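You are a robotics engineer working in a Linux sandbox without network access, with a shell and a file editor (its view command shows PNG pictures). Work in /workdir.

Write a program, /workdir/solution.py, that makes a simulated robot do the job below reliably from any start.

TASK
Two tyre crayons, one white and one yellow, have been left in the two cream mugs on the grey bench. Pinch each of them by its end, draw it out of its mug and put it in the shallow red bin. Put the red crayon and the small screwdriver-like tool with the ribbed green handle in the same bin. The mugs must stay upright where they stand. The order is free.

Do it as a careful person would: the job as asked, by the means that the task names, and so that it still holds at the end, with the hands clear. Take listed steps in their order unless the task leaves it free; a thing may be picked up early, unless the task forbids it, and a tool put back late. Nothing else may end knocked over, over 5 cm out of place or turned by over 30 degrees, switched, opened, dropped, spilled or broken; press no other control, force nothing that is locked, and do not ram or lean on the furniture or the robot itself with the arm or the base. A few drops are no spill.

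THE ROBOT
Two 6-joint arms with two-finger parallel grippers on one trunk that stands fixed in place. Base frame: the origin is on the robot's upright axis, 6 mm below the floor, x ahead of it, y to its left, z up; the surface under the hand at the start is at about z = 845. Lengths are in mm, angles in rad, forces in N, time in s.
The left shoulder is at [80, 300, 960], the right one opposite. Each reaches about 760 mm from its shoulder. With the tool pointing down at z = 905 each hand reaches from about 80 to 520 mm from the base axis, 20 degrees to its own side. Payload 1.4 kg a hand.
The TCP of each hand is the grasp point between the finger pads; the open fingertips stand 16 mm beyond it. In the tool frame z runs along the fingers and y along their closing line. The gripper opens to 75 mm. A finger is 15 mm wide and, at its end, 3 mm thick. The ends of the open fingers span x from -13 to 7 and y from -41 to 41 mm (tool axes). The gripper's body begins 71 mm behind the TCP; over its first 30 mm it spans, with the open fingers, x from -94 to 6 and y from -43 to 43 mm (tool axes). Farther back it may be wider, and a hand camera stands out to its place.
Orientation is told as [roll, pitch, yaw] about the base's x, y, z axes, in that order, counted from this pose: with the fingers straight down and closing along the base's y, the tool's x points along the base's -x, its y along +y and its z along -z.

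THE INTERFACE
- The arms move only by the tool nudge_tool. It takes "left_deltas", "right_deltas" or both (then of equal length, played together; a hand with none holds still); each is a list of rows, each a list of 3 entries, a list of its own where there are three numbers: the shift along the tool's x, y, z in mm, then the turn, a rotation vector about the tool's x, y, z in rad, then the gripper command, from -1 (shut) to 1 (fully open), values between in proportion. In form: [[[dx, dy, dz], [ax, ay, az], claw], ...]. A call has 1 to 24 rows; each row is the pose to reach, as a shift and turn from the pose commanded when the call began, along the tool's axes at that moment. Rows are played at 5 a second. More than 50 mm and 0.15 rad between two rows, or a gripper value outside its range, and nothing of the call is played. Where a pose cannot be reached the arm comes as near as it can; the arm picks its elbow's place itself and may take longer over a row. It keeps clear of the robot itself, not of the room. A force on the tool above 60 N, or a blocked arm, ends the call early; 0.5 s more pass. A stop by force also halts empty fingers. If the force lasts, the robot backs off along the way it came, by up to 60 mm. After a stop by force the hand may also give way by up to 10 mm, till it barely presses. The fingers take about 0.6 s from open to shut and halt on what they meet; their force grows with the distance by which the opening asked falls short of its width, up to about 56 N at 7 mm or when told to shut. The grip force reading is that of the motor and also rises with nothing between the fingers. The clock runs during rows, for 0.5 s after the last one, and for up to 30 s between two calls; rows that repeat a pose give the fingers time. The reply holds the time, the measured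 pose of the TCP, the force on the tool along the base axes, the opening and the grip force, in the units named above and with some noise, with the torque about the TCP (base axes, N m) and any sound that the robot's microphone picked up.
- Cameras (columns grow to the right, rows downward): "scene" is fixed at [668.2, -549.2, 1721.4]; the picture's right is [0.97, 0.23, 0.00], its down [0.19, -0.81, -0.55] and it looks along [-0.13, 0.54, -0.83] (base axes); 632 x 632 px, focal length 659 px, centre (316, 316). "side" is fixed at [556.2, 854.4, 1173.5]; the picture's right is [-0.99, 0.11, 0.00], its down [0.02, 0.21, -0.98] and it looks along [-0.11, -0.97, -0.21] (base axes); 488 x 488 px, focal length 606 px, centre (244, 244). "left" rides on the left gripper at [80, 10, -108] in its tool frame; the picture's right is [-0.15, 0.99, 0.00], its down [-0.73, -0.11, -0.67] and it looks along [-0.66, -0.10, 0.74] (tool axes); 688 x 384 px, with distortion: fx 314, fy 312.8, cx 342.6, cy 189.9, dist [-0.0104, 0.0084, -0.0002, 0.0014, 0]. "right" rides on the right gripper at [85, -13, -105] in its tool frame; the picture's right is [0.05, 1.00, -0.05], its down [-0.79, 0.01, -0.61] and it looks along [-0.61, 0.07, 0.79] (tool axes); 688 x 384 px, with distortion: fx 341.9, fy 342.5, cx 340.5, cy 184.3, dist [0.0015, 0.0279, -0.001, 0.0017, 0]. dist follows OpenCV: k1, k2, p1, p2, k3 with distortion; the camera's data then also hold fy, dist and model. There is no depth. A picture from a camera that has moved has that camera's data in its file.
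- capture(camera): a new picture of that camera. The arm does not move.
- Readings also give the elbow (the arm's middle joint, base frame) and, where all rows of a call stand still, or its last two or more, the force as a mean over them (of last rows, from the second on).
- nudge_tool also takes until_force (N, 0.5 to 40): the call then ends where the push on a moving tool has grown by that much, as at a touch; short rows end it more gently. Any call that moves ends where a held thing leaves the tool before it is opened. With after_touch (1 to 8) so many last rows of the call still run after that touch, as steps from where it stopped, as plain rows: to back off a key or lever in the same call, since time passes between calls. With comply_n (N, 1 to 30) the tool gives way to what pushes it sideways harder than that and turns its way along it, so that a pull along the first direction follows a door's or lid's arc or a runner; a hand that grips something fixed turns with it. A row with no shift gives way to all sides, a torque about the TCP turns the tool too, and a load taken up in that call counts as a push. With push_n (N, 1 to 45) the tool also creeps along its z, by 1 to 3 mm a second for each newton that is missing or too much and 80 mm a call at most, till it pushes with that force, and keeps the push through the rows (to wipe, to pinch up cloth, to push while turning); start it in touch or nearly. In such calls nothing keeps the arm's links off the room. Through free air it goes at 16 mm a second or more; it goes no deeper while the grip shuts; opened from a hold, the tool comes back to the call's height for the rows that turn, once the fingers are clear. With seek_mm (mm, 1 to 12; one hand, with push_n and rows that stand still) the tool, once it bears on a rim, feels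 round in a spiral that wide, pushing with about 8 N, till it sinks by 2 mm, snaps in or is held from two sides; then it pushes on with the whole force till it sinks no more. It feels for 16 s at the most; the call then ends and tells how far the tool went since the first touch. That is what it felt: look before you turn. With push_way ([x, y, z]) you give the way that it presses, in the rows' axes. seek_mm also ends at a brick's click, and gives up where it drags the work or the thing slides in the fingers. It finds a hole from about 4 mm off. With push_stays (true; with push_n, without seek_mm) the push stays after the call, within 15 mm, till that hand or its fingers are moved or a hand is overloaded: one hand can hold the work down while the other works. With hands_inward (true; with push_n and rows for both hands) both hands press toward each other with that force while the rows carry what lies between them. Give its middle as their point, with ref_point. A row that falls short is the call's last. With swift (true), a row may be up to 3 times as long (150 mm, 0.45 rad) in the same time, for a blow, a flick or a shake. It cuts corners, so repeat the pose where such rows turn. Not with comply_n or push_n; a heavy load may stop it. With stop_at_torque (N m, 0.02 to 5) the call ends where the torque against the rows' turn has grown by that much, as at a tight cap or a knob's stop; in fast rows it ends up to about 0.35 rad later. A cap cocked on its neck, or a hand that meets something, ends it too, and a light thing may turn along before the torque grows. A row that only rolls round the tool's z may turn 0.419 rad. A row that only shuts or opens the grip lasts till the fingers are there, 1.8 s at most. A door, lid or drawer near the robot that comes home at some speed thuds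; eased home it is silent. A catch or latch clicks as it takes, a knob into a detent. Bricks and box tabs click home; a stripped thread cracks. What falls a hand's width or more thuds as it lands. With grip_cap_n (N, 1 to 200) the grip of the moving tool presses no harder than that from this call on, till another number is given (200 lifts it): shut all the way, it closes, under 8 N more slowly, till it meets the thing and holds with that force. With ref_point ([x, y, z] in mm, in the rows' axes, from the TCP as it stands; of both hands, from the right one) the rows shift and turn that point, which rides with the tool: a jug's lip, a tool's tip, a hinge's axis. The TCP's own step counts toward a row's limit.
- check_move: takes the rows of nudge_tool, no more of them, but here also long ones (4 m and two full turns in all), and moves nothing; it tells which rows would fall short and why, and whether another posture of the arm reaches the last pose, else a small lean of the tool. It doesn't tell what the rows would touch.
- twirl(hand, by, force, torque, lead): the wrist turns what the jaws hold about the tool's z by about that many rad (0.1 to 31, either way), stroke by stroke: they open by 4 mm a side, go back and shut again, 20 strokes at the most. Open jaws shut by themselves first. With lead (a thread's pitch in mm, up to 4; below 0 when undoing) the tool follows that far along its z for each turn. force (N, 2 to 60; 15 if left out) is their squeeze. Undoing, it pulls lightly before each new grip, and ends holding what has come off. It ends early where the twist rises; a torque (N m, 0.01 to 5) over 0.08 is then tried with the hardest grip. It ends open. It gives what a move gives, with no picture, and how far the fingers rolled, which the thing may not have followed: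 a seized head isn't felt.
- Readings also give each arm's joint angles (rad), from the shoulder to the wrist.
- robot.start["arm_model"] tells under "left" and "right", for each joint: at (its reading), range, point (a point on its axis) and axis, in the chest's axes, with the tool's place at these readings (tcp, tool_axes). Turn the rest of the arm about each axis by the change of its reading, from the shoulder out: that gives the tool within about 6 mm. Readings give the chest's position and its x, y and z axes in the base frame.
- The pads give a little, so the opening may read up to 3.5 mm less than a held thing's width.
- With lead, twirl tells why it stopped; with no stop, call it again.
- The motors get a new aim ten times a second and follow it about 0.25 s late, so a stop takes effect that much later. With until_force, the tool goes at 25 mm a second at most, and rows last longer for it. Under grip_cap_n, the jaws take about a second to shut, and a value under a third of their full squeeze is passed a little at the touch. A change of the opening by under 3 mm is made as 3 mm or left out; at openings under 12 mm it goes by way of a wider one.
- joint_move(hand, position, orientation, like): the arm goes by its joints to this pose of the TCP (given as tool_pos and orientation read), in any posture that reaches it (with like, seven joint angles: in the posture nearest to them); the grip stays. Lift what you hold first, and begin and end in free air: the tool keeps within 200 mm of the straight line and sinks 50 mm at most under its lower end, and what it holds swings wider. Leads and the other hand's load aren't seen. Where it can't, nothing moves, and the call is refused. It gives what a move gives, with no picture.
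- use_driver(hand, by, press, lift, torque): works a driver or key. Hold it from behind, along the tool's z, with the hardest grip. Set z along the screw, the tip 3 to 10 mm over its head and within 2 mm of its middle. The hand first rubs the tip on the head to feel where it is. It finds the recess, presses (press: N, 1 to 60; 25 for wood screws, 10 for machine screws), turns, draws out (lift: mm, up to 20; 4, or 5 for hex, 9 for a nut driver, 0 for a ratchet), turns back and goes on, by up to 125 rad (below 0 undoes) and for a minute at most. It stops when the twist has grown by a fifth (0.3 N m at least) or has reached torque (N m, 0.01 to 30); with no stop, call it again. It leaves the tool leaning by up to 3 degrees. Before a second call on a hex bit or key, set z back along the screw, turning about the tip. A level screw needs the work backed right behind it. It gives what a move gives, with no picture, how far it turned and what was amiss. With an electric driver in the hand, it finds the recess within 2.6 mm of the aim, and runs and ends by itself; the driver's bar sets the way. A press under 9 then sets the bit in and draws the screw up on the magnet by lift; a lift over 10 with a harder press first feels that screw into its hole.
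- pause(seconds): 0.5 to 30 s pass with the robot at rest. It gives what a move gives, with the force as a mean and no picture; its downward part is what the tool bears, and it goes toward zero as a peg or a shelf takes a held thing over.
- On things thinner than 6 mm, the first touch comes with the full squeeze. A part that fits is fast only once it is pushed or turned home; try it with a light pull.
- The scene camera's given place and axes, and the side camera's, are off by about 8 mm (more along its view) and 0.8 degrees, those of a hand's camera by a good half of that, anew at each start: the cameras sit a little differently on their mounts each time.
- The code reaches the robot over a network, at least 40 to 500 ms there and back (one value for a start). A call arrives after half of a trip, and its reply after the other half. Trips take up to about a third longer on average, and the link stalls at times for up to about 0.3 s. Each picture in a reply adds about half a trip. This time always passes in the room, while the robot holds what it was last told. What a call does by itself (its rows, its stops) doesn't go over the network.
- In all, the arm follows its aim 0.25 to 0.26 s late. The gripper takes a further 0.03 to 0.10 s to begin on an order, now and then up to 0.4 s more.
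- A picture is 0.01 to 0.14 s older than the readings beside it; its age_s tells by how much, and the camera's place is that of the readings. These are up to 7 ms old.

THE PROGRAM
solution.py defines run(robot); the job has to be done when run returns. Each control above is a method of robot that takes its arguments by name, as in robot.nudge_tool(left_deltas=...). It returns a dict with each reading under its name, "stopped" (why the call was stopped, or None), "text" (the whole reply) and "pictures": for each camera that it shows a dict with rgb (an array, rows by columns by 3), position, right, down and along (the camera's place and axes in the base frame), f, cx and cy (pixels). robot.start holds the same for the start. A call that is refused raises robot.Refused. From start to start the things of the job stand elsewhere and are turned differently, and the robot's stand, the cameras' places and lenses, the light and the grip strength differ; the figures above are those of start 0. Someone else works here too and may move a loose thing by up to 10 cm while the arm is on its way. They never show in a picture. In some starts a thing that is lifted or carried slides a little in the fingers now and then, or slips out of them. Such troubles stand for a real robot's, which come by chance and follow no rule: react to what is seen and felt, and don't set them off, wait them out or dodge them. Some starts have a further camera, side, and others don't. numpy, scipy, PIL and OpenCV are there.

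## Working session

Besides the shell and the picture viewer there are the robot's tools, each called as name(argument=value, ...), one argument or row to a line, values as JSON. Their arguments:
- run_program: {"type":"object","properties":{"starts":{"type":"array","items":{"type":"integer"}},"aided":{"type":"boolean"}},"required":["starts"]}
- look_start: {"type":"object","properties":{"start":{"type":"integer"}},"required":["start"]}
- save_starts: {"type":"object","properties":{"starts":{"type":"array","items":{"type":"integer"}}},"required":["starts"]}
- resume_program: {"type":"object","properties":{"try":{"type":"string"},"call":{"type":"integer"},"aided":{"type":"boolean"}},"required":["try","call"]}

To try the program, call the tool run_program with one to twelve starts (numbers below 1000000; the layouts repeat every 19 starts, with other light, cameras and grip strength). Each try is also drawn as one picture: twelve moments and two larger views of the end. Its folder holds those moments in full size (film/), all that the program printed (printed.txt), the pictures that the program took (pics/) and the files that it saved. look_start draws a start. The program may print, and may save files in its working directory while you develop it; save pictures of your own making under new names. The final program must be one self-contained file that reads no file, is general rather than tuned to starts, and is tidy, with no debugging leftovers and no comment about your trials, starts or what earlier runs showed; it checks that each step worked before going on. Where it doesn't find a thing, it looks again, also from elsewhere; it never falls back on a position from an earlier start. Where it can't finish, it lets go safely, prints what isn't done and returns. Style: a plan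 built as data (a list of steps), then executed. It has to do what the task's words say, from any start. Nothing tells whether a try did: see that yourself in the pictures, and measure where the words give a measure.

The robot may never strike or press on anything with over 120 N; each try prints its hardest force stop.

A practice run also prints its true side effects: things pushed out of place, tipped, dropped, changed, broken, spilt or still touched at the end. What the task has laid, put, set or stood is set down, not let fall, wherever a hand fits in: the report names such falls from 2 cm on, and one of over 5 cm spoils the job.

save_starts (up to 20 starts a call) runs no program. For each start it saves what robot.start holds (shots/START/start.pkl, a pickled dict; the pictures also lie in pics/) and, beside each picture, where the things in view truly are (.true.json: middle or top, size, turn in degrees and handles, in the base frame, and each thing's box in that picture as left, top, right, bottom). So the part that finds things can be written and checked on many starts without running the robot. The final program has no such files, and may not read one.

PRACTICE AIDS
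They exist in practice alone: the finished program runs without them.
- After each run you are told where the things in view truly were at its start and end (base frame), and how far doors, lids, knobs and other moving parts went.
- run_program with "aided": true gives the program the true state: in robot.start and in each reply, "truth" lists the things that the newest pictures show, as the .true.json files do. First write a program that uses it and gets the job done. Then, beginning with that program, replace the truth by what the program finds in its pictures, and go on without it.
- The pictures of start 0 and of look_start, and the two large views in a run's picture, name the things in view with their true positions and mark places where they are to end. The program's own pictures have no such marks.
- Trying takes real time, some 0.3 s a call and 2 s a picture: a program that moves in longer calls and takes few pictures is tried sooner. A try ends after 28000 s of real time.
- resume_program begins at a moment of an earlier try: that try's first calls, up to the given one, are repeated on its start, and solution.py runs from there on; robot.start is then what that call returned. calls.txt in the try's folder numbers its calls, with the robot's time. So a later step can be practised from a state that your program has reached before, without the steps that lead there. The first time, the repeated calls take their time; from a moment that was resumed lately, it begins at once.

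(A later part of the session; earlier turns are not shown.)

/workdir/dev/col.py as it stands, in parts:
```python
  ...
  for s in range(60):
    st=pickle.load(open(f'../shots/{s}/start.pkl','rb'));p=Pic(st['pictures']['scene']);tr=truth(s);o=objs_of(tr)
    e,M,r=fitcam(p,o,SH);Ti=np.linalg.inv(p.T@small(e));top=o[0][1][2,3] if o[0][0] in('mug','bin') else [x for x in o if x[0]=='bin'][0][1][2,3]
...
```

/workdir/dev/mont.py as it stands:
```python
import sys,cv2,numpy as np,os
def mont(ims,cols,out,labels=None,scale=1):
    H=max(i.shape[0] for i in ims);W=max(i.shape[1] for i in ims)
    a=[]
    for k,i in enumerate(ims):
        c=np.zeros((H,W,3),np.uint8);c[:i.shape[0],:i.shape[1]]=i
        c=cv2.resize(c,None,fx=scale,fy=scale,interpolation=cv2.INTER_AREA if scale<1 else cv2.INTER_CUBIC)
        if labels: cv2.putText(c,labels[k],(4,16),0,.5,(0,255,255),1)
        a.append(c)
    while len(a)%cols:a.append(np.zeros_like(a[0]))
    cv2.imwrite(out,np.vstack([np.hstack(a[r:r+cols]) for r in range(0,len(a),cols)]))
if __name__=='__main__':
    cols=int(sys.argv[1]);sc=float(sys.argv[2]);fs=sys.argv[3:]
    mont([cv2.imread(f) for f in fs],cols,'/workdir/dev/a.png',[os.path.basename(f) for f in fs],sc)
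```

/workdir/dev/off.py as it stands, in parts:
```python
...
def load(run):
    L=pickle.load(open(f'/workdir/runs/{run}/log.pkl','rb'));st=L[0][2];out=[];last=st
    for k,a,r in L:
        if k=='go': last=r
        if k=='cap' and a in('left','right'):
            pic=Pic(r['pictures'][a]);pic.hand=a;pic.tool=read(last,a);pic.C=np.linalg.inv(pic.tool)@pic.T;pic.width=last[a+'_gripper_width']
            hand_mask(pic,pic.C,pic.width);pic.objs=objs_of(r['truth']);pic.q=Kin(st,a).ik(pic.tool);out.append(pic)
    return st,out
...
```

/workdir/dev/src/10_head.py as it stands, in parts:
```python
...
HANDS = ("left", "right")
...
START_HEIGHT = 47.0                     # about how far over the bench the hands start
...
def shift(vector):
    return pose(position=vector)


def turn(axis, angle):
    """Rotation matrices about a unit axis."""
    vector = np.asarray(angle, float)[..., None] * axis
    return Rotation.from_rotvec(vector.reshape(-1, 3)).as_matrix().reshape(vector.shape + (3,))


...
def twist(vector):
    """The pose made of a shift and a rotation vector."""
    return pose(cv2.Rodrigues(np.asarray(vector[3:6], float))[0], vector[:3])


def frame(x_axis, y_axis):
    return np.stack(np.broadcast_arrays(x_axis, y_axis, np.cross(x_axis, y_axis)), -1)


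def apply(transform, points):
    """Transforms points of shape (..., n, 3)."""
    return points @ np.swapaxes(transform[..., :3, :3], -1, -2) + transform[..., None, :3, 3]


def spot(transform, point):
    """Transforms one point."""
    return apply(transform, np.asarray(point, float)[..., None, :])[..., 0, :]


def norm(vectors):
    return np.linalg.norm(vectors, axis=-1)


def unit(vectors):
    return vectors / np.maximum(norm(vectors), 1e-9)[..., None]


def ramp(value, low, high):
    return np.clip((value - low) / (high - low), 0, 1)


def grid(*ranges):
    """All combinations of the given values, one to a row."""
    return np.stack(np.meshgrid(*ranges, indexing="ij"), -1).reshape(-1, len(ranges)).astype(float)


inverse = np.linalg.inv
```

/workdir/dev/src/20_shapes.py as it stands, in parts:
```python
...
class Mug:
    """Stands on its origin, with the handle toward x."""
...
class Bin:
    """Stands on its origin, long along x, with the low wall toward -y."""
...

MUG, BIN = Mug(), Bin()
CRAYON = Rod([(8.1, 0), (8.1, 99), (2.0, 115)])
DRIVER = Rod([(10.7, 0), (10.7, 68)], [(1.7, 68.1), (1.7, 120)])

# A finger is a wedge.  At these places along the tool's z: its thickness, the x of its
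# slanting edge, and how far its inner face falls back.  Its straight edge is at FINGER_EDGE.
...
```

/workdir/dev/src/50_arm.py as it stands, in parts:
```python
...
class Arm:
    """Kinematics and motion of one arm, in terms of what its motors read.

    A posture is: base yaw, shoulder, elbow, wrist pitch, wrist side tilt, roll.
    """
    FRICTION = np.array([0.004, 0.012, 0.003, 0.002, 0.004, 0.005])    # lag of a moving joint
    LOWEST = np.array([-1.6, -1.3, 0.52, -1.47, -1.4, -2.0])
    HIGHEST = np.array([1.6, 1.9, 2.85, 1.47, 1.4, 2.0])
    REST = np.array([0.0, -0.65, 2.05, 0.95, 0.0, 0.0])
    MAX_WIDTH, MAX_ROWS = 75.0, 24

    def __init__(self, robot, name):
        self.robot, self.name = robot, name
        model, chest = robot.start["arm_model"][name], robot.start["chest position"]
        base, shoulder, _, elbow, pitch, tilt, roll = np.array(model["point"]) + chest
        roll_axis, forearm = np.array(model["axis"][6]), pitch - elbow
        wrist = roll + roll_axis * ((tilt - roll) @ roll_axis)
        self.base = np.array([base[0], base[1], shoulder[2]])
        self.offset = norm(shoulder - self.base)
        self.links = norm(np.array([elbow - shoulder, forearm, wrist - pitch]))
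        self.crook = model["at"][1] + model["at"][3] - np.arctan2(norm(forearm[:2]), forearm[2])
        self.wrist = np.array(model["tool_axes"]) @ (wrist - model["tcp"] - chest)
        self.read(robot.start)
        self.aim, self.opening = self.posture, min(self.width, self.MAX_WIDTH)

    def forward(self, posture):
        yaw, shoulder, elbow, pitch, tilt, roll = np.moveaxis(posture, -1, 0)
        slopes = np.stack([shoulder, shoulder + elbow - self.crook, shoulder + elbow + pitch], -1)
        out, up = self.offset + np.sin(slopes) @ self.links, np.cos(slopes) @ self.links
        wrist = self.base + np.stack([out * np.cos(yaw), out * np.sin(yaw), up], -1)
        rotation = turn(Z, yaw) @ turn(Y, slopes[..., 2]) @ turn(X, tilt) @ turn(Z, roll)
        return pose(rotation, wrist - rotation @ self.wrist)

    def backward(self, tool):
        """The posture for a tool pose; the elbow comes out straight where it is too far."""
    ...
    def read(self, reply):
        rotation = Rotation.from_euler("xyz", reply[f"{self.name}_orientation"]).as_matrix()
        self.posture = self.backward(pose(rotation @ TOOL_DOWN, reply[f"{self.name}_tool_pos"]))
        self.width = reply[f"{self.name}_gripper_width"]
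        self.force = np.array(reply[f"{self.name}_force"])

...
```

View /workdir/dev/a.png

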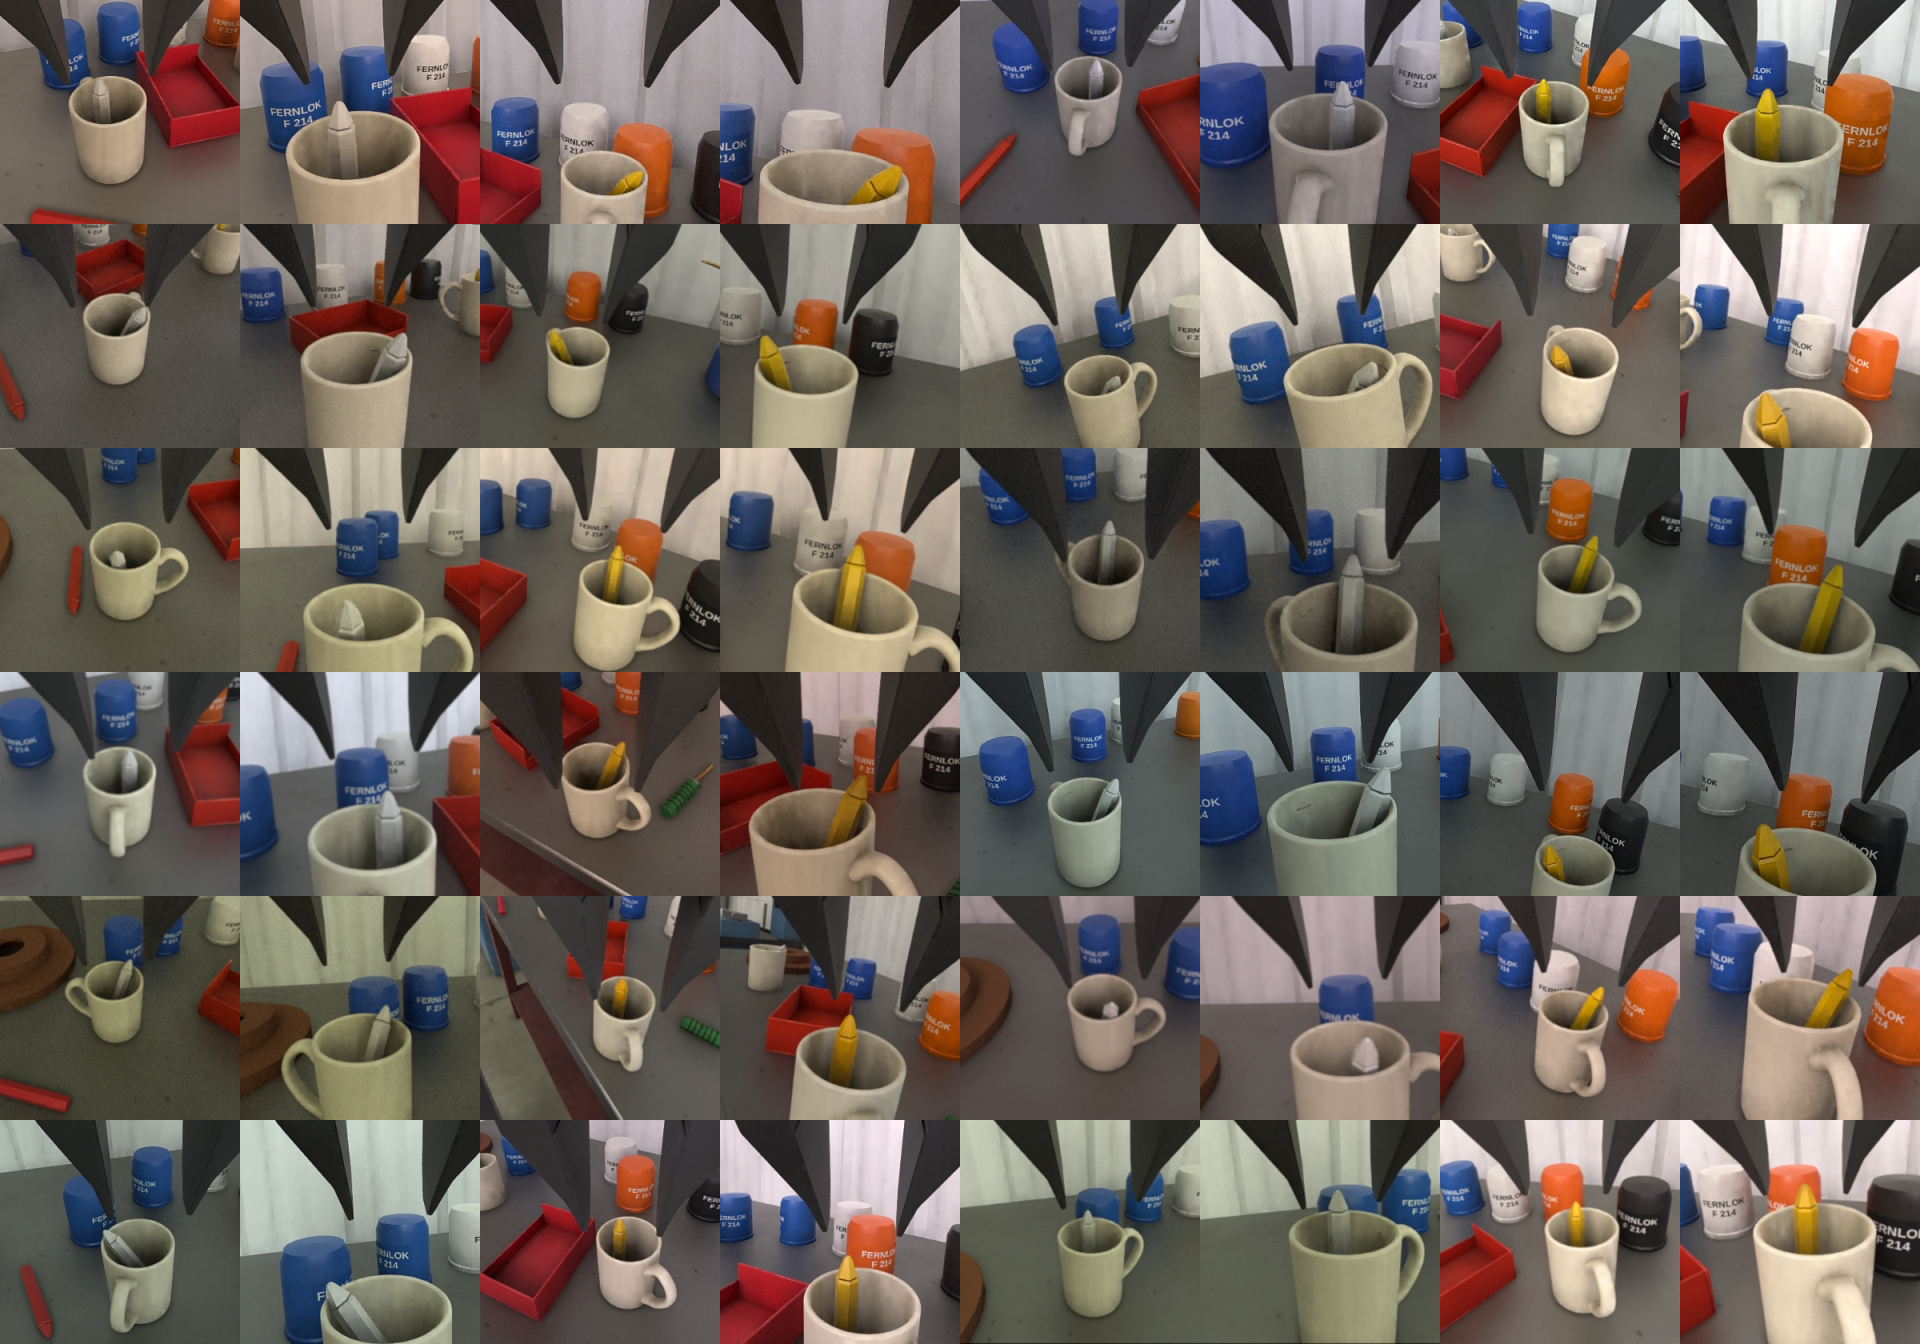

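```bash
cd /workdir && python3 - <<'E'
s=open('dev/src/10_head.py').read()
s=s.replace('''    return pose(cv2.Rodrigues(np.asarray(vector[3:6], float))[0], vector[:3])
''','''    return pose(turn(vector[..., 3:], 1), vector[..., :3])
''')
open('dev/src/10_head.py','w').write(s)
s=open('dev/src/20_shapes.py').read()
i=s.index('# A finger is a wedge')
s=s[:i].rstrip()+'\n'
s=s.replace('MUG, BIN = Mug(), Bin()','''class Fingers:
    """Two wedges in the tool frame, the given width apart."""
    places = np.array([-62.0, -50.0, -40.0, -30.0, -17.0, -4.0, 16.0])   # along the tool's z
    outer = np.array([26.0, 26.0, 22.0, 17.5, 12.2, 7.0, 2.5])           # y beyond the pad
    inner = np.array([3.0, 2.8, 2.4, 2.0, 1.5, 0.9, 0.0])
    slant = np.array([-92.0, -92.0, -62.0, -48.0, -35.5, -23.0, -3.0])   # x of the slanting edge
    edge, mouth = 6.5, None                                              # x of the straight edge

    def __init__(self, width):
        self.width = width
        self.parts = [self.corners(self.places[i:i + 2]) * [1, side, 1]
                      for side in (1, -1) for i in range(len(self.places) - 1)]

    def corners(self, z):
        """The corners of the +y finger's cross-sections at the places z."""
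        outer, inner, slant = (np.interp(z, self.places, v) for v in (self.outer, self.inner, self.slant))
        return np.concatenate([np.stack(np.broadcast_arrays(x, self.width / 2 + y, z), -1)
                               for x in (self.edge, slant) for y in (outer, inner)])


MUG, BIN = Mug(), Bin()''')
open('dev/src/20_shapes.py','w').write(s+'\n\n')
s=open('dev/src/50_arm.py').read()
s=s.replace('''    def forward(self, posture):
        yaw, shoulder, elbow, pitch, tilt, roll = np.moveaxis(posture, -1, 0)
        slopes = np.stack([shoulder, shoulder + elbow - self.crook, shoulder + elbow + pitch], -1)
''','''    def slopes(self, posture):
        """The angles of upper arm, forearm and last link from the upright."""
        return np.cumsum(posture[..., 1:4], -1) - [0, self.crook, 0]

    def sag(self, posture):
        """About how far each joint gives under the arm's weight."""
        return np.sin(self.slopes(posture)) @ self.GIVE

    def forward(self, posture):
        yaw, _, _, _, tilt, roll = np.moveaxis(posture, -1, 0)
        slopes = self.slopes(posture)
''')
s=s.replace('''    LOWEST =''','''    GIVE = 0.0014 * np.array([[0, 7.8, 0, 0, 0, 0], [0, 4.6, 4.6, 0, 0, 0], [0, 1.3, 1.3, 3.0, 0, 0]])
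    LOWEST =''')
open('dev/src/50_arm.py','w').write(s)
E
mv dev/src/50_arm.py dev/src/25_arm.py
cat > dev/src/30_pictures.py <<'E'
# ----------------------------------------------------------------------------- pictures
# A tone is brightness, red less green and green less blue, in logarithms and counted from
# the grey of the bench.  A colour gives for each of these where it fades in and out.

ANY = (-9, -8, 8, 9)
COLOURS = {
    "red": (ANY, (0.4, 0.65, 8, 9), (-9, -8, 0.45, 0.7)),
    "green": (ANY, (-9, -8, -0.25, -0.1), (-0.1, 0.1, 8, 9)),
    "yellow": (ANY, (-0.3, -0.1, 0.35, 0.5), (0.3, 0.6, 8, 9)),
    "brass": (ANY, (-0.1, 0.0, 0.35, 0.5), (0.1, 0.3, 8, 9)),
    "cream": ((-0.4, 0.15, 8, 9), (-0.25, -0.12, 0.15, 0.35), (-0.2, -0.02, 0.3, 0.45)),
    "white": ((-0.7, -0.2, 8, 9), (-0.25, -0.12, 0.2, 0.45), (-0.35, -0.2, 0.15, 0.35)),
    "black": ((-9, -8, -0.3, 0.4), (-0.4, -0.2, 0.2, 0.5), (-0.5, -0.25, 0.25, 0.5)),
    "grey": ((-0.45, -0.35, 0.35, 0.45), (-0.2, -0.1, 0.1, 0.25), (-0.3, -0.2, 0.1, 0.2)),
}


def likeness(tones, colours):
    """From 0 to 1, how much the tones look like one of the colours."""
    return np.max([np.prod([np.interp(tones[..., i], fades, [0, 1, 1, 0])
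                            for i, fades in enumerate(COLOURS[colour])], 0)
                   for colour in colours.split()], 0)


def sample(image, pixels):
    rows = pixels.reshape(-1, pixels.shape[-2], 2).astype(np.float32)
    values = cv2.remap(image, rows, None, cv2.INTER_LINEAR, borderMode=cv2.BORDER_REPLICATE)
    return values.reshape(pixels.shape[:-1] + image.shape[2:])


class Picture:
    """An undistorted picture, with the readings of the arm that carries its camera."""

    def __init__(self, camera, data, arm):
        self.camera = camera
        self.focal = np.array([data["f"], data.get("fy", data["f"])])
        self.centre = np.array([data["cx"], data["cy"]])
        self.size = np.array(data["rgb"].shape[1::-1])
        lens = np.block([[np.diag(self.focal), self.centre[:, None]], [Z]])
        source, _ = cv2.initUndistortRectifyMap(lens, np.array(data.get("dist", [0.0] * 5)), None,
                                                lens, tuple(self.size), cv2.CV_32FC2)
        self.rgb = cv2.GaussianBlur(sample(data["rgb"].astype(np.float32), source), (0, 0), 0.7)
        red, green, blue = np.moveaxis(np.log(self.rgb + 8), -1, 0)
        self.tones = np.dstack([(red + green + blue) / 3, red - green, green - blue])
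        axes = Rotation.from_matrix(np.transpose([data["right"], data["down"], data["along"]]))
        self.mount = self.nominal = pose(axes.as_matrix(), data["position"])
        inside = ((source > 0) & (source < self.size - 1)).all(-1)
        self.valid = self.unhidden = ndimage.binary_erosion(inside, iterations=4).astype(np.uint8)
        if arm:
            self.posture, self.fingers = arm.posture, Fingers(arm.width)
            self.mount = inverse(arm.forward(arm.posture)) @ self.nominal

    def project(self, points):
        """The pixels of points in the camera's frame."""
        return points[..., :2] / np.maximum(points[..., 2:], 5) * self.focal + self.centre

    def silhouette(self, shape, placing, margin=0):
        mask = np.zeros_like(self.valid)
        for part in shape.parts:
            corners = np.round(8 * self.project(apply(placing, part))).astype(np.int32)
            cv2.fillConvexPoly(mask, cv2.convexHull(corners), 1, shift=3)
        return cv2.dilate(mask, np.ones((2 * margin + 1,) * 2, np.uint8))

    def border(self, corners, placing):
        """Points round a convex part as the camera sees it, and their outward directions."""
        seen = apply(placing, corners)
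        pixels = self.project(seen)
        loop = cv2.convexHull(pixels.astype(np.float32), returnPoints=False)[:, 0]
        loop = np.append(loop, loop[0])
        sides = np.diff(pixels[loop], axis=0)
        way = np.concatenate([[0], np.cumsum(np.minimum(norm(sides), 400) + 1e-6)])
        stops = np.arange(0.5, way[-1], np.clip(way[-1] / 60, 3, 8))
        points = np.stack([np.interp(stops, way, axis) for axis in corners[loop].T], -1)
        return points, unit(sides[np.searchsorted(way, stops) - 1, ::-1] * [1, -1])

    def outline(self, shape, placing):
        """The same for a whole shape, with the near lip of its mouth if it has one."""
        borders = [self.border(part, placing) for part in shape.parts]
        points, outward = (np.concatenate(values) for values in zip(*borders))
        own = self.silhouette(shape, placing)
        outer = sample(own, self.project(apply(placing, points)) + 2.5 * outward) == 0
        points, outward = points[outer], outward[outer]
        if shape.mouth is not None:
            lip, away = self.border(shape.mouth, placing)
            across = away @ placing[:2, :3]
            near = (across * unit(lip * [1, 1, 0])).sum(-1) > 0
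            near &= unit(lip[:, :2]) @ unit(inverse(placing)[:2, 3]) > 0.45
            points = np.vstack([points, (lip - shape.wall * across)[near]])
            outward = np.vstack([outward, -away[near]])
        return points, outward

    def evidence(self, pixels, outward, colours, span=1.8):
        """From 0 to 1, how much each place looks like the edge of a thing of that colour."""
        inner, outer = (sample(self.tones, pixels + side * outward) for side in (-span, span))
        contrast = norm(inner - outer)
        return likeness(inner, colours) * contrast**2 / (contrast**2 + 0.1**2)

    def edges(self, pixels, outward, colours, reach):
        """The nearest such edges along the outward directions, and how sure each is."""
        steps = np.arange(-reach - 2, reach + 2.1, 0.5)
        lines = pixels[:, None] + steps[:, None] * outward[:, None]
        lines = lines + np.array([-1.5, 0, 1.5])[:, None, None, None] * outward[:, None, ::-1] * [1, -1]
        tones, rgb = sample(self.tones, lines).mean(0), sample(self.rgb, lines).mean(0)
        contrast, change = (norm(np.gradient(values, 0.5, axis=1)) for values in (tones, rgb))
        merit = (contrast >= ndimage.maximum_filter1d(contrast, 5, axis=1)) * ramp(contrast, 0.012, 0.06)
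        merit = merit * np.roll(likeness(tones, colours), 4, axis=1) * (np.abs(steps) <= reach)
        best = (merit * np.exp(-(steps / reach)**2)).argmax(1)
        weights = change**2 * (np.abs(steps - steps[best, None]) < 1.6) + 1e-9
        offsets = weights @ steps / weights.sum(1)
        return pixels + offsets[:, None] * outward, merit[np.arange(len(best)), best]


E
cat > dev/src/40_world.py <<'E'
# ------------------------------------------------------------------ what is where

@dataclass(eq=False)
class Thing:
    name: str
    shape: object
    colours: str
    carrier: object = None      # a hand's name, another thing, or None for the bench
    base: np.ndarray = None     # its pose on the carrier; None while it has not been found
    seen: Picture = None        # the last picture that showed it there


class Belief:
    """A normal distribution over named groups of unknowns."""

    def __init__(self):
        self.slots, self.mean, self.covariance = {}, np.zeros(0), np.zeros((0, 0))

    def reset(self, name, spreads):
        if name not in self.slots:
            self.slots[name] = len(self.mean) + np.arange(len(spreads))
            self.mean, self.covariance = (np.pad(v, (0, len(spreads))) for v in (self.mean, self.covariance))
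        slot = self.slots[name]
        self.mean[slot] = self.covariance[slot] = self.covariance[:, slot] = 0
        self.loosen(name, spreads)

    def loosen(self, name, spreads):
        self.covariance[self.slots[name], self.slots[name]] += np.square(spreads) + 1e-10

    def get(self, name, state=None):
        return (self.mean if state is None else state)[..., self.slots[name]]

    def slopes(self, function, state):
        """The value of a function of the unknowns and its derivatives."""
        values = function(state + 1e-5 * np.eye(len(state) + 1, len(state), -1))
        return values[0], (values[1:] - values[0]).T / 1e-5

    def update(self, state, errors, slopes, weights):
        """The mean, covariance and surprise that follow from errors measured at the state."""
        prior = inverse(self.covariance)
        covariance = inverse(prior + slopes.T * weights @ slopes)
        change = covariance @ (slopes.T * weights) @ (slopes @ (state - self.mean) - errors)
        return self.mean + change, (covariance + covariance.T) / 2, np.sqrt(change @ prior @ change)


class World:
    """The things' poses and the errors of arms and cameras, estimated together from pictures."""
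    FREE = [12, 12, 0.2, 0.002, 0.002, 0.15]    # spread of a thing newly found on a level surface

    def __init__(self, robot, arms):
        self.robot, self.arms = robot, arms
        self.bin = Thing("red bin", BIN, "red")
        self.mugs = [Thing(f"{side} mug", MUG, "cream") for side in HANDS]
        self.rods = {name: Thing(name, shape, colours) for name, shape, colours in (
            ("green tool", DRIVER, "green brass"), ("red crayon", CRAYON, "red"),
            ("yellow crayon", CRAYON, "yellow"), ("white crayon", CRAYON, "white"))}
        self.things = [self.bin, *self.mugs, *self.rods.values()]
        self.level = min(arm.forward(arm.posture)[2, 3] for arm in arms.values()) - START_HEIGHT
        self.pictures, self.greys = [], {}
        self.belief = Belief()
        self.belief.reset("bench", [10])
        self.belief.reset("scene", [8, 8, 14, 0.015, 0.015, 0.015])
        for hand in HANDS:
            self.belief.reset((hand, "base"), [12, 12, 12, 0.01, 0.01, 0])
            self.belief.reset((hand, "joints"), [0.015, 0.015, 0.015, 0.05, 0.05, 0.05])
            self.belief.reset((hand, "play"), np.zeros(6))
            self.belief.reset((hand, "sag"), [0.6] * 6)
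            self.belief.reset((hand, "mount"), [5, 5, 9, 0.008, 0.008, 0.008])
        for thing in self.things:
            self.belief.reset(thing, np.zeros(6))
            self.belief.reset((thing, "size"), [thing.shape.size_spread])

    def known(self):
        return [thing for thing in self.things if thing.base is not None]

    def bench(self, state=None):
        return self.level + self.belief.get("bench", state)[..., 0]

    def misreading(self, hand, posture, state=None):
        joints, play, sag = (self.belief.get((hand, name), state) for name in ("joints", "play", "sag"))
        return joints + play + (1 + sag) * self.arms[hand].sag(posture)

    def footing(self, hand, state=None):
        base = self.arms[hand].base
        return shift(base) @ twist(self.belief.get((hand, "base"), state)) @ shift(-base)

    def tool(self, hand, posture=None, state=None):
        """Where the tool truly is at a posture as read."""
        arm = self.arms[hand]
        posture = arm.posture if posture is None else posture
        return self.footing(hand, state) @ arm.forward(posture + self.misreading(hand, posture, state))

    def posture(self, hand, tool):
        """The posture as read at which the tool truly has that pose."""
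        posture = self.arms[hand].backward(inverse(self.footing(hand)) @ tool)
        return posture - self.misreading(hand, posture)

    def camera(self, picture, state=None):
        if picture.camera not in HANDS:
            return picture.mount @ twist(self.belief.get("scene", state))
        error = twist(self.belief.get((picture.camera, "mount"), state))
        return self.tool(picture.camera, picture.posture, state) @ picture.mount @ error

    def pose(self, item, state=None):
        """The pose of a thing, a hand or the bench."""
        if item is None:
            return shift(np.multiply.outer(self.bench(state), Z))
        if item in HANDS:
            return self.tool(item, state=state)
        placed = self.pose(item.carrier, state) @ item.base
        return placed @ twist(self.belief.get(item, state)) if item in self.things else placed

    def scale(self, thing, state=None):
        growth = self.belief.get((thing, "size"), state)[..., None] if thing in self.things else 0
        return pose((1 + growth) * np.eye(3))

    def solid(self, thing, state=None):
        """Carries the thing's shape to its true place and size."""
        return self.pose(thing, state) @ self.scale(thing, state)

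    def put(self, thing, carrier, where, spreads):
        thing.base, thing.carrier = inverse(self.pose(carrier)) @ where, carrier
        self.belief.reset(thing, spreads)

    def distance(self, points, things):
        """How far the points are from the nearest of the things."""
        return np.min([np.full(points.shape[:-1], 999.0)] + [
            thing.shape.distance(apply(inverse(self.solid(thing)), points)) for thing in things], 0)

    def visible(self, picture, thing, camera, solid):
        """The part of the thing's outline that nothing known hides, and its share of the whole."""
        placing = inverse(camera) @ solid
        points, outward = picture.outline(thing.shape, placing)
        seen = apply(placing, points)
        pixels = picture.project(seen)
        if not len(points):
            return points, pixels, outward, 0
        if thing in self.things:
            free = (sample(picture.unhidden, pixels) > 0) & (seen[:, 2] > 30)
        else:
            free = (sample(picture.valid, pixels) > 0) & (points[:, 2] > -28)
        starts = apply(solid, points)
        rays, lengths = unit(camera[:3, 3] - starts), norm(camera[:3, 3] - starts)
        for other in self.known():
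            offsets = spot(self.solid(other), np.concatenate(other.shape.parts).mean(0)) - starts
            along = (offsets * rays).sum(-1)
            near = free & (norm(offsets - along[:, None] * rays) < 100) & (along > -100) & (along < lengths + 100)
            if other is not thing and near.any():
                steps = np.clip(along[near, None] + np.arange(-99, 100, 3), 4, lengths[near, None])
                trail = starts[near, None] + steps[..., None] * rays[near, None]
                free[near] = self.distance(trail, [other]).min(-1) > 0.6
        return points[free], pixels[free], outward[free], free.mean()

    def match(self, picture, thing, needed=0.45):
        """Fits the thing's outline near where it is expected; tells whether it was there."""
        belief, state = self.belief, self.belief.mean

        def view(state):
            return self.visible(picture, thing, self.camera(picture, state), self.solid(thing, state))

        def project(states):
            placings = inverse(self.camera(picture, states)) @ self.solid(thing, states)
            return picture.project(apply(placings, points))

        points, pixels, outward, share = view(state)
        if len(points) < 10:
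            return None
        _, slopes = belief.slopes(lambda states: project(states).mean(1), state)
        spread = slopes @ belief.covariance @ slopes.T + np.eye(2)
        limits = np.minimum(np.sqrt(np.diag(spread)) * 3.5, 90) // 1.5
        if limits.max() > 20 and share < 0.6 and thing.carrier is None:
            return None
        shifts = 1.5 * grid(*(np.arange(-limit, limit + 1) for limit in limits))
        merit = picture.evidence(pixels + shifts[:, None], outward, thing.colours, 2.5).mean(1)
        pixels = pixels + shifts[np.argmax(merit - 0.01 * (shifts @ inverse(spread) * shifts).sum(1))]
        for reach in (8, 6, 4, 3, 2)[0 if limits.max() > 8 else 2:]:
            edges, sureness = picture.edges(pixels, outward, thing.colours, reach)
            misses = ((pixels - edges) * outward).sum(1) / 2
            for _ in range(3):
                errors, slopes = belief.slopes(lambda states: ((project(states) - edges) * outward).sum(-1), state)
                weights = sureness / ((reach / 3)**2 + misses**2) * min(1, 16 / len(points))
                better, covariance, surprise = belief.update(state, errors, slopes, weights)
                state, misses = better, errors + slopes @ (better - state)
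            points, pixels, outward, _ = view(state)
            if len(points) < 8:
                return False
        edges, sureness = picture.edges(pixels, outward, thing.colours, 2)
        support = np.mean((sureness > 0.2) & (norm(edges - pixels) < 1.5))
        self.last = (support, surprise, len(points))  #DEV
        if support < needed or surprise > 7:
            return False
        belief.mean, belief.covariance, thing.seen = state, covariance, picture
        return True

    def look(self, camera):
        """Takes a picture and fits everything known to it."""
        arm = self.arms.get(camera)
        picture = Picture(camera, self.robot.capture(camera=camera)["pictures"][camera], arm)
        if camera not in self.greys:
            bench = grid(np.arange(350, 700, 10), np.arange(-350, 350, 10), [self.bench()])
            pixels = picture.project(apply(inverse(picture.nominal), bench))
            self.greys[camera] = np.median(sample(picture.tones, pixels)[sample(picture.valid, pixels) > 0], 0)
        picture.tones -= self.greys[camera]
        self.pictures = self.pictures[-11:] + [picture]
        if arm:
            self.belief.reset((camera, "play"), [0.0012, 0.0012, 0.0012, 0.003, 0.003, 0.003])
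            self.belief.loosen((camera, "joints"), [0.0004] * 6)
            self.match(picture, Thing("fingers", picture.fingers, "black", camera, pose()))
            placing = inverse(self.camera(picture)) @ self.tool(camera)
            picture.unhidden = picture.valid & ~picture.silhouette(picture.fingers, placing, 4)
        for thing in self.known():
            self.match(picture, thing)
        return picture


E
cat > dev/replay.py <<'E'
import sys,pickle,glob,json,time,os
os.environ['OMP_NUM_THREADS']=os.environ['OPENBLAS_NUM_THREADS']='1'
sys.path.insert(0,'/workdir/dev')
from mont import mont
src=''.join(open(f).read() for f in sorted(glob.glob('/workdir/dev/src/*.py')))
open('/tmp/sol_%d.py'%os.getpid(),'w').write(src)
exec(compile(src,'/tmp/sol_%d.py'%os.getpid(),'exec'))
cv2.setNumThreads(1)
np.set_printoptions(precision=2,suppress=True,linewidth=190)
SETS=[d for d in sorted(glob.glob('/workdir/runs/00[789]_*'),key=lambda d:d[-2:]) if d[-11:] not in('008_start20','008_start27')]
class Fake:
    def __init__(s,d):
        s.L=pickle.load(open(d+'/log.pkl','rb'));s.start=s.L[0][2];s.shots=[];last=s.start
        for k,kw,r in s.L[1:]:
            if k=='capture': s.shots.append((kw['camera'],r,last))
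            else: last=r
        s.arms={h:Arm(s,h) for h in HANDS};s.w=World(s,s.arms)
    def capture(s,camera): return s.cur
    def look(s,i):
        c,s.cur,last=s.shots[i]
        for a in s.arms.values(): a.read(last)
        return s.w.look(c)
    def truth(s):
        seen={}
        for r in [s.start]+[x[1] for x in s.shots[:3]]:
            for t in r['truth']:
                if not any(k[0]==t['name'] and norm(np.array(k[1])-t['centre'])<8 for k in seen): seen[(t['name'],tuple(t['centre']))]=t
        return true_poses(seen.values())
def true_poses(tr):
    o={};mugs=[];cr=[]
    for t in tr:
        R=turn(Z,np.radians(t.get('yaw',0)));c=np.array(t['centre'],float)
        if t['name']=='mug': c=c-R[:,0]*19;c[2]=t['foot_top_z'][0];mugs.append(pose(R,c))
        if t['name']=='parts bin': c[2]=t['foot_top_z'][0];o['red bin']=pose(R,c);o['binsize']=t['size']
        if t['name']=='valve core driver': o['green tool']=pose(R,c-60*R[:,0])
        if t['name']=='tyre crayon':
            if t['foot_top_z'][1]-t['foot_top_z'][0]<30: o['red crayon']=pose(R,c-57.5*R[:,0])
            else: cr.append(t)
    mugs.sort(key=lambda T:-T[1,3]);cr.sort(key=lambda t:-t['centre'][1])
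    if len(mugs)==2: o['left mug'],o['right mug']=mugs
    o['crayons']=cr;o['all']=list(tr)
    return o
def draw(w,p,k=1,things=None):
    im=cv2.resize(np.clip(p.rgb[...,::-1],0,255).astype(np.uint8),None,fx=k,fy=k,interpolation=cv2.INTER_CUBIC)
    ts=(things or w.known())+([Thing('f',p.fingers,'black',p.camera,pose())] if p.camera in HANDS and things is None else [])
    for t in ts:
        for u in w.visible(p,t,w.camera(p),w.solid(t))[1]: cv2.circle(im,tuple(np.round((u+.5)*k-.5).astype(int)),1,(0,255,0) if t.seen is p or t.name=='f' else (255,0,255),-1)
    return im
E
cat > dev/t1.py <<'E'
from replay import *
from multiprocessing import Pool
def one(d):
    f=Fake(d);w=f.w;tr=f.truth();out=[];m0=w.match
    def m(p,t,*a,**k):
        r=m0(p,t,*a,**k)
        if r is not None and (not r or w.last[0]<.6 or w.last[1]>5): out.append('%d%s:%s %s %.2f %.1f %d'%(i,p.camera[0],t.name,'ok' if r else 'MISS',*w.last))
        return r
    w.match=m
    for t in w.things:
        if t.name in tr:
            T=tr[t.name].copy();T[2,3]=w.bench()+t.shape.rest;w.put(t,None,T,w.FREE)
    t0=time.process_time();ims=[]
    for i in (2,0,3,4,5,1,8,9,10,6,7,11,12): p=f.look(i);ims.append(draw(w,p))
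    mont(ims[1:],3,'/tmp/o_%s.png'%d[-2:])
    mo=[w.belief.get((h,'mount')) for h in HANDS]
    print(d[-2:],'%.1fs'%(time.process_time()-t0),'size',np.array([w.belief.get((t,'size'))[0]*100 for t in w.known()]),'%.1f'%(tr['binsize'][0]/1.53-100),out,flush=True)
    return mo
if __name__=='__main__':
    r=np.concatenate(Pool(2).map(one,SETS,1));r[:,3:]*=57.3;print(r.mean(0),r.std(0))
E
python3 dev/t1.py
```

```text
20 2.5s size [-0.45  0.37  0.47  0.01 -0.52] 0.0 ['3l:green tool ok 0.53 0.5 49', '4l:green tool MISS 0.39 0.6 18', '8r:fingers MISS 0.24 0.2 161']
19 2.6s size [ 3.88  0.48  0.52 -0.49 -0.99] 3.9 ['12r:fingers MISS 0.21 0.2 152']
21 2.3s size [-2.28  0.64  0.46 -0.58 -1.06] -1.3 ['8r:fingers MISS 0.23 0.1 149']
22 2.3s size [ 2.18 -0.07  0.31 -0.11 -1.66] 3.3 ['8r:fingers MISS 0.23 0.2 165']
24 2.1s size [-1.48  0.19  0.53 -0.35 -0.29] -0.7 ['3l:fingers ok 0.47 1.1 175', '3l:green tool ok 0.53 0.5 80', '8r:fingers ok 0.57 1.2 180']
23 2.6s size [-2.64  0.69  0.61 -0.37 -1.6 ] -2.0 ['3l:green tool ok 0.53 1.2 60', '7l:fingers MISS 0.38 0.5 154']
26 2.2s size [ 1.97  0.15 -0.17 -1.59  0.13] 2.6 ['8r:left mug MISS 0.45 1.7 74', '8r:right mug ok 0.59 1.4 81', '8r:green tool ok 0.48 1.5 65', '8r:red crayon MISS 0.00 0.1 23', '9r:right mug MISS 0.39 1.3 84', '9r:green tool ok 0.54 2.5 79', '10r:fingers ok 0.58 0.6 139', '11r:green tool MISS 0.21 0.6 66', '12r:right mug MISS 0.29 1.5 70']
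27 2.4s size [-0.18  0.35  0.26 -0.06 -0.67] 0.0 ['3l:fingers MISS 0.19 0.2 160', '1r:fingers ok 0.49 1.0 146', '8r:fingers MISS 0.30 0.5 182', '9r:fingers ok 0.48 1.7 180', '10r:fingers MISS 0.34 0.4 179', '11r:fingers ok 0.49 0.6 149', '12r:fingers MISS 0.15 0.3 149']
28 2.4s size [ 2.94  0.56  0.5  -0.61 -0.62] 3.3 ['0l:red bin MISS 0.45 1.4 118', '3l:fingers MISS 0.36 0.3 148', '6l:fingers MISS 0.37 0.7 150']
29 2.1s size [ 2.43  0.51  0.76 -1.73 -0.41] 2.6 ['6l:right mug MISS 0.40 0.8 10']
30 2.1s size [ 2.25  0.38  0.08 -0.07 -0.91] 2.6 ['5l:fingers ok 0.60 0.5 127', '11r:fingers ok 0.47 0.8 153']
31 2.4s size [-2.64  1.17  1.14  0.12 -0.54] -2.6 ['2s:red bin MISS 0.32 1.2 133', '3l:fingers ok 0.54 1.7 130', '4l:fingers ok 0.59 0.5 78', '10r:fingers ok 0.58 0.7 137', '7l:fingers ok 0.52 0.6 164', '7l:red bin ok 0.58 0.9 60', '11r:fingers ok 0.50 0.5 157']
32 2.3s size [-2.5   0.5   0.4  -0.03 -1.94] -2.0 ['8r:fingers MISS 0.35 0.2 169']
33 2.4s size [ 0.59  0.88  0.66  0.49 -1.22] 0.7 ['12r:right mug MISS 0.41 2.4 66']
34 2.0s size [-0.03  0.43  0.58  0.14 -0.62] 0.7 ['3l:fingers MISS 0.19 0.7 167', '3l:green tool ok 0.55 0.7 58']
35 2.3s size [-1.66  0.52  0.48 -0.61 -1.06] -0.7 ['0l:fingers ok 0.49 1.0 148', '3l:fingers ok 0.52 2.1 124', '4l:fingers MISS 0.33 0.3 126', '5l:fingers MISS 0.40 0.8 121', '8r:fingers MISS 0.25 0.8 167', '10r:red crayon ok 0.54 0.6 13', '6l:fingers MISS 0.20 0.3 153', '7l:fingers MISS 0.20 0.4 153']
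36 2.0s size [-1.25  0.12  0.7  -0.26 -1.01] -0.7 ['0l:fingers ok 0.48 1.1 150', '3l:fingers MISS 0.15 2.1 143', '4l:fingers MISS 0.35 0.2 159', '5l:fingers MISS 0.27 0.2 158', '6l:fingers MISS 0.25 1.2 155', '7l:fingers MISS 0.21 1.3 153']
37 2.1s size [ 2.43  0.54  0.58 -1.78 -0.58] 3.3 []
t6 2.1s size [ 0.88  0.39  0.39 -0.31 -0.37] 1.3 ['3l:fingers MISS 0.26 0.2 156', '4l:green tool MISS 0.31 0.9 32', '8r:red bin ok 0.55 1.2 152', '8r:left mug MISS 0.35 1.0 75', '8r:right mug MISS 0.35 1.8 77', '8r:green tool MISS 0.19 0.4 69', '8r:red crayon MISS 0.00 0.2 35', '9r:red bin MISS 0.31 2.0 158', '9r:left mug ok 0.53 3.5 17', '9r:right mug MISS 0.40 0.4 67', '10r:red bin MISS 0.41 1.9 145', '10r:right mug MISS 0.18 2.4 85', '10r:green tool MISS 0.10 2.4 79', '11r:right mug MISS 0.07 0.2 74', '12r:right mug MISS 0.35 1.7 98']
[ 0.47 -1.81 -0.58 -0.24  0.08 -0.01] [3.23 2.87 5.32 0.23 0.38 0.21]
```

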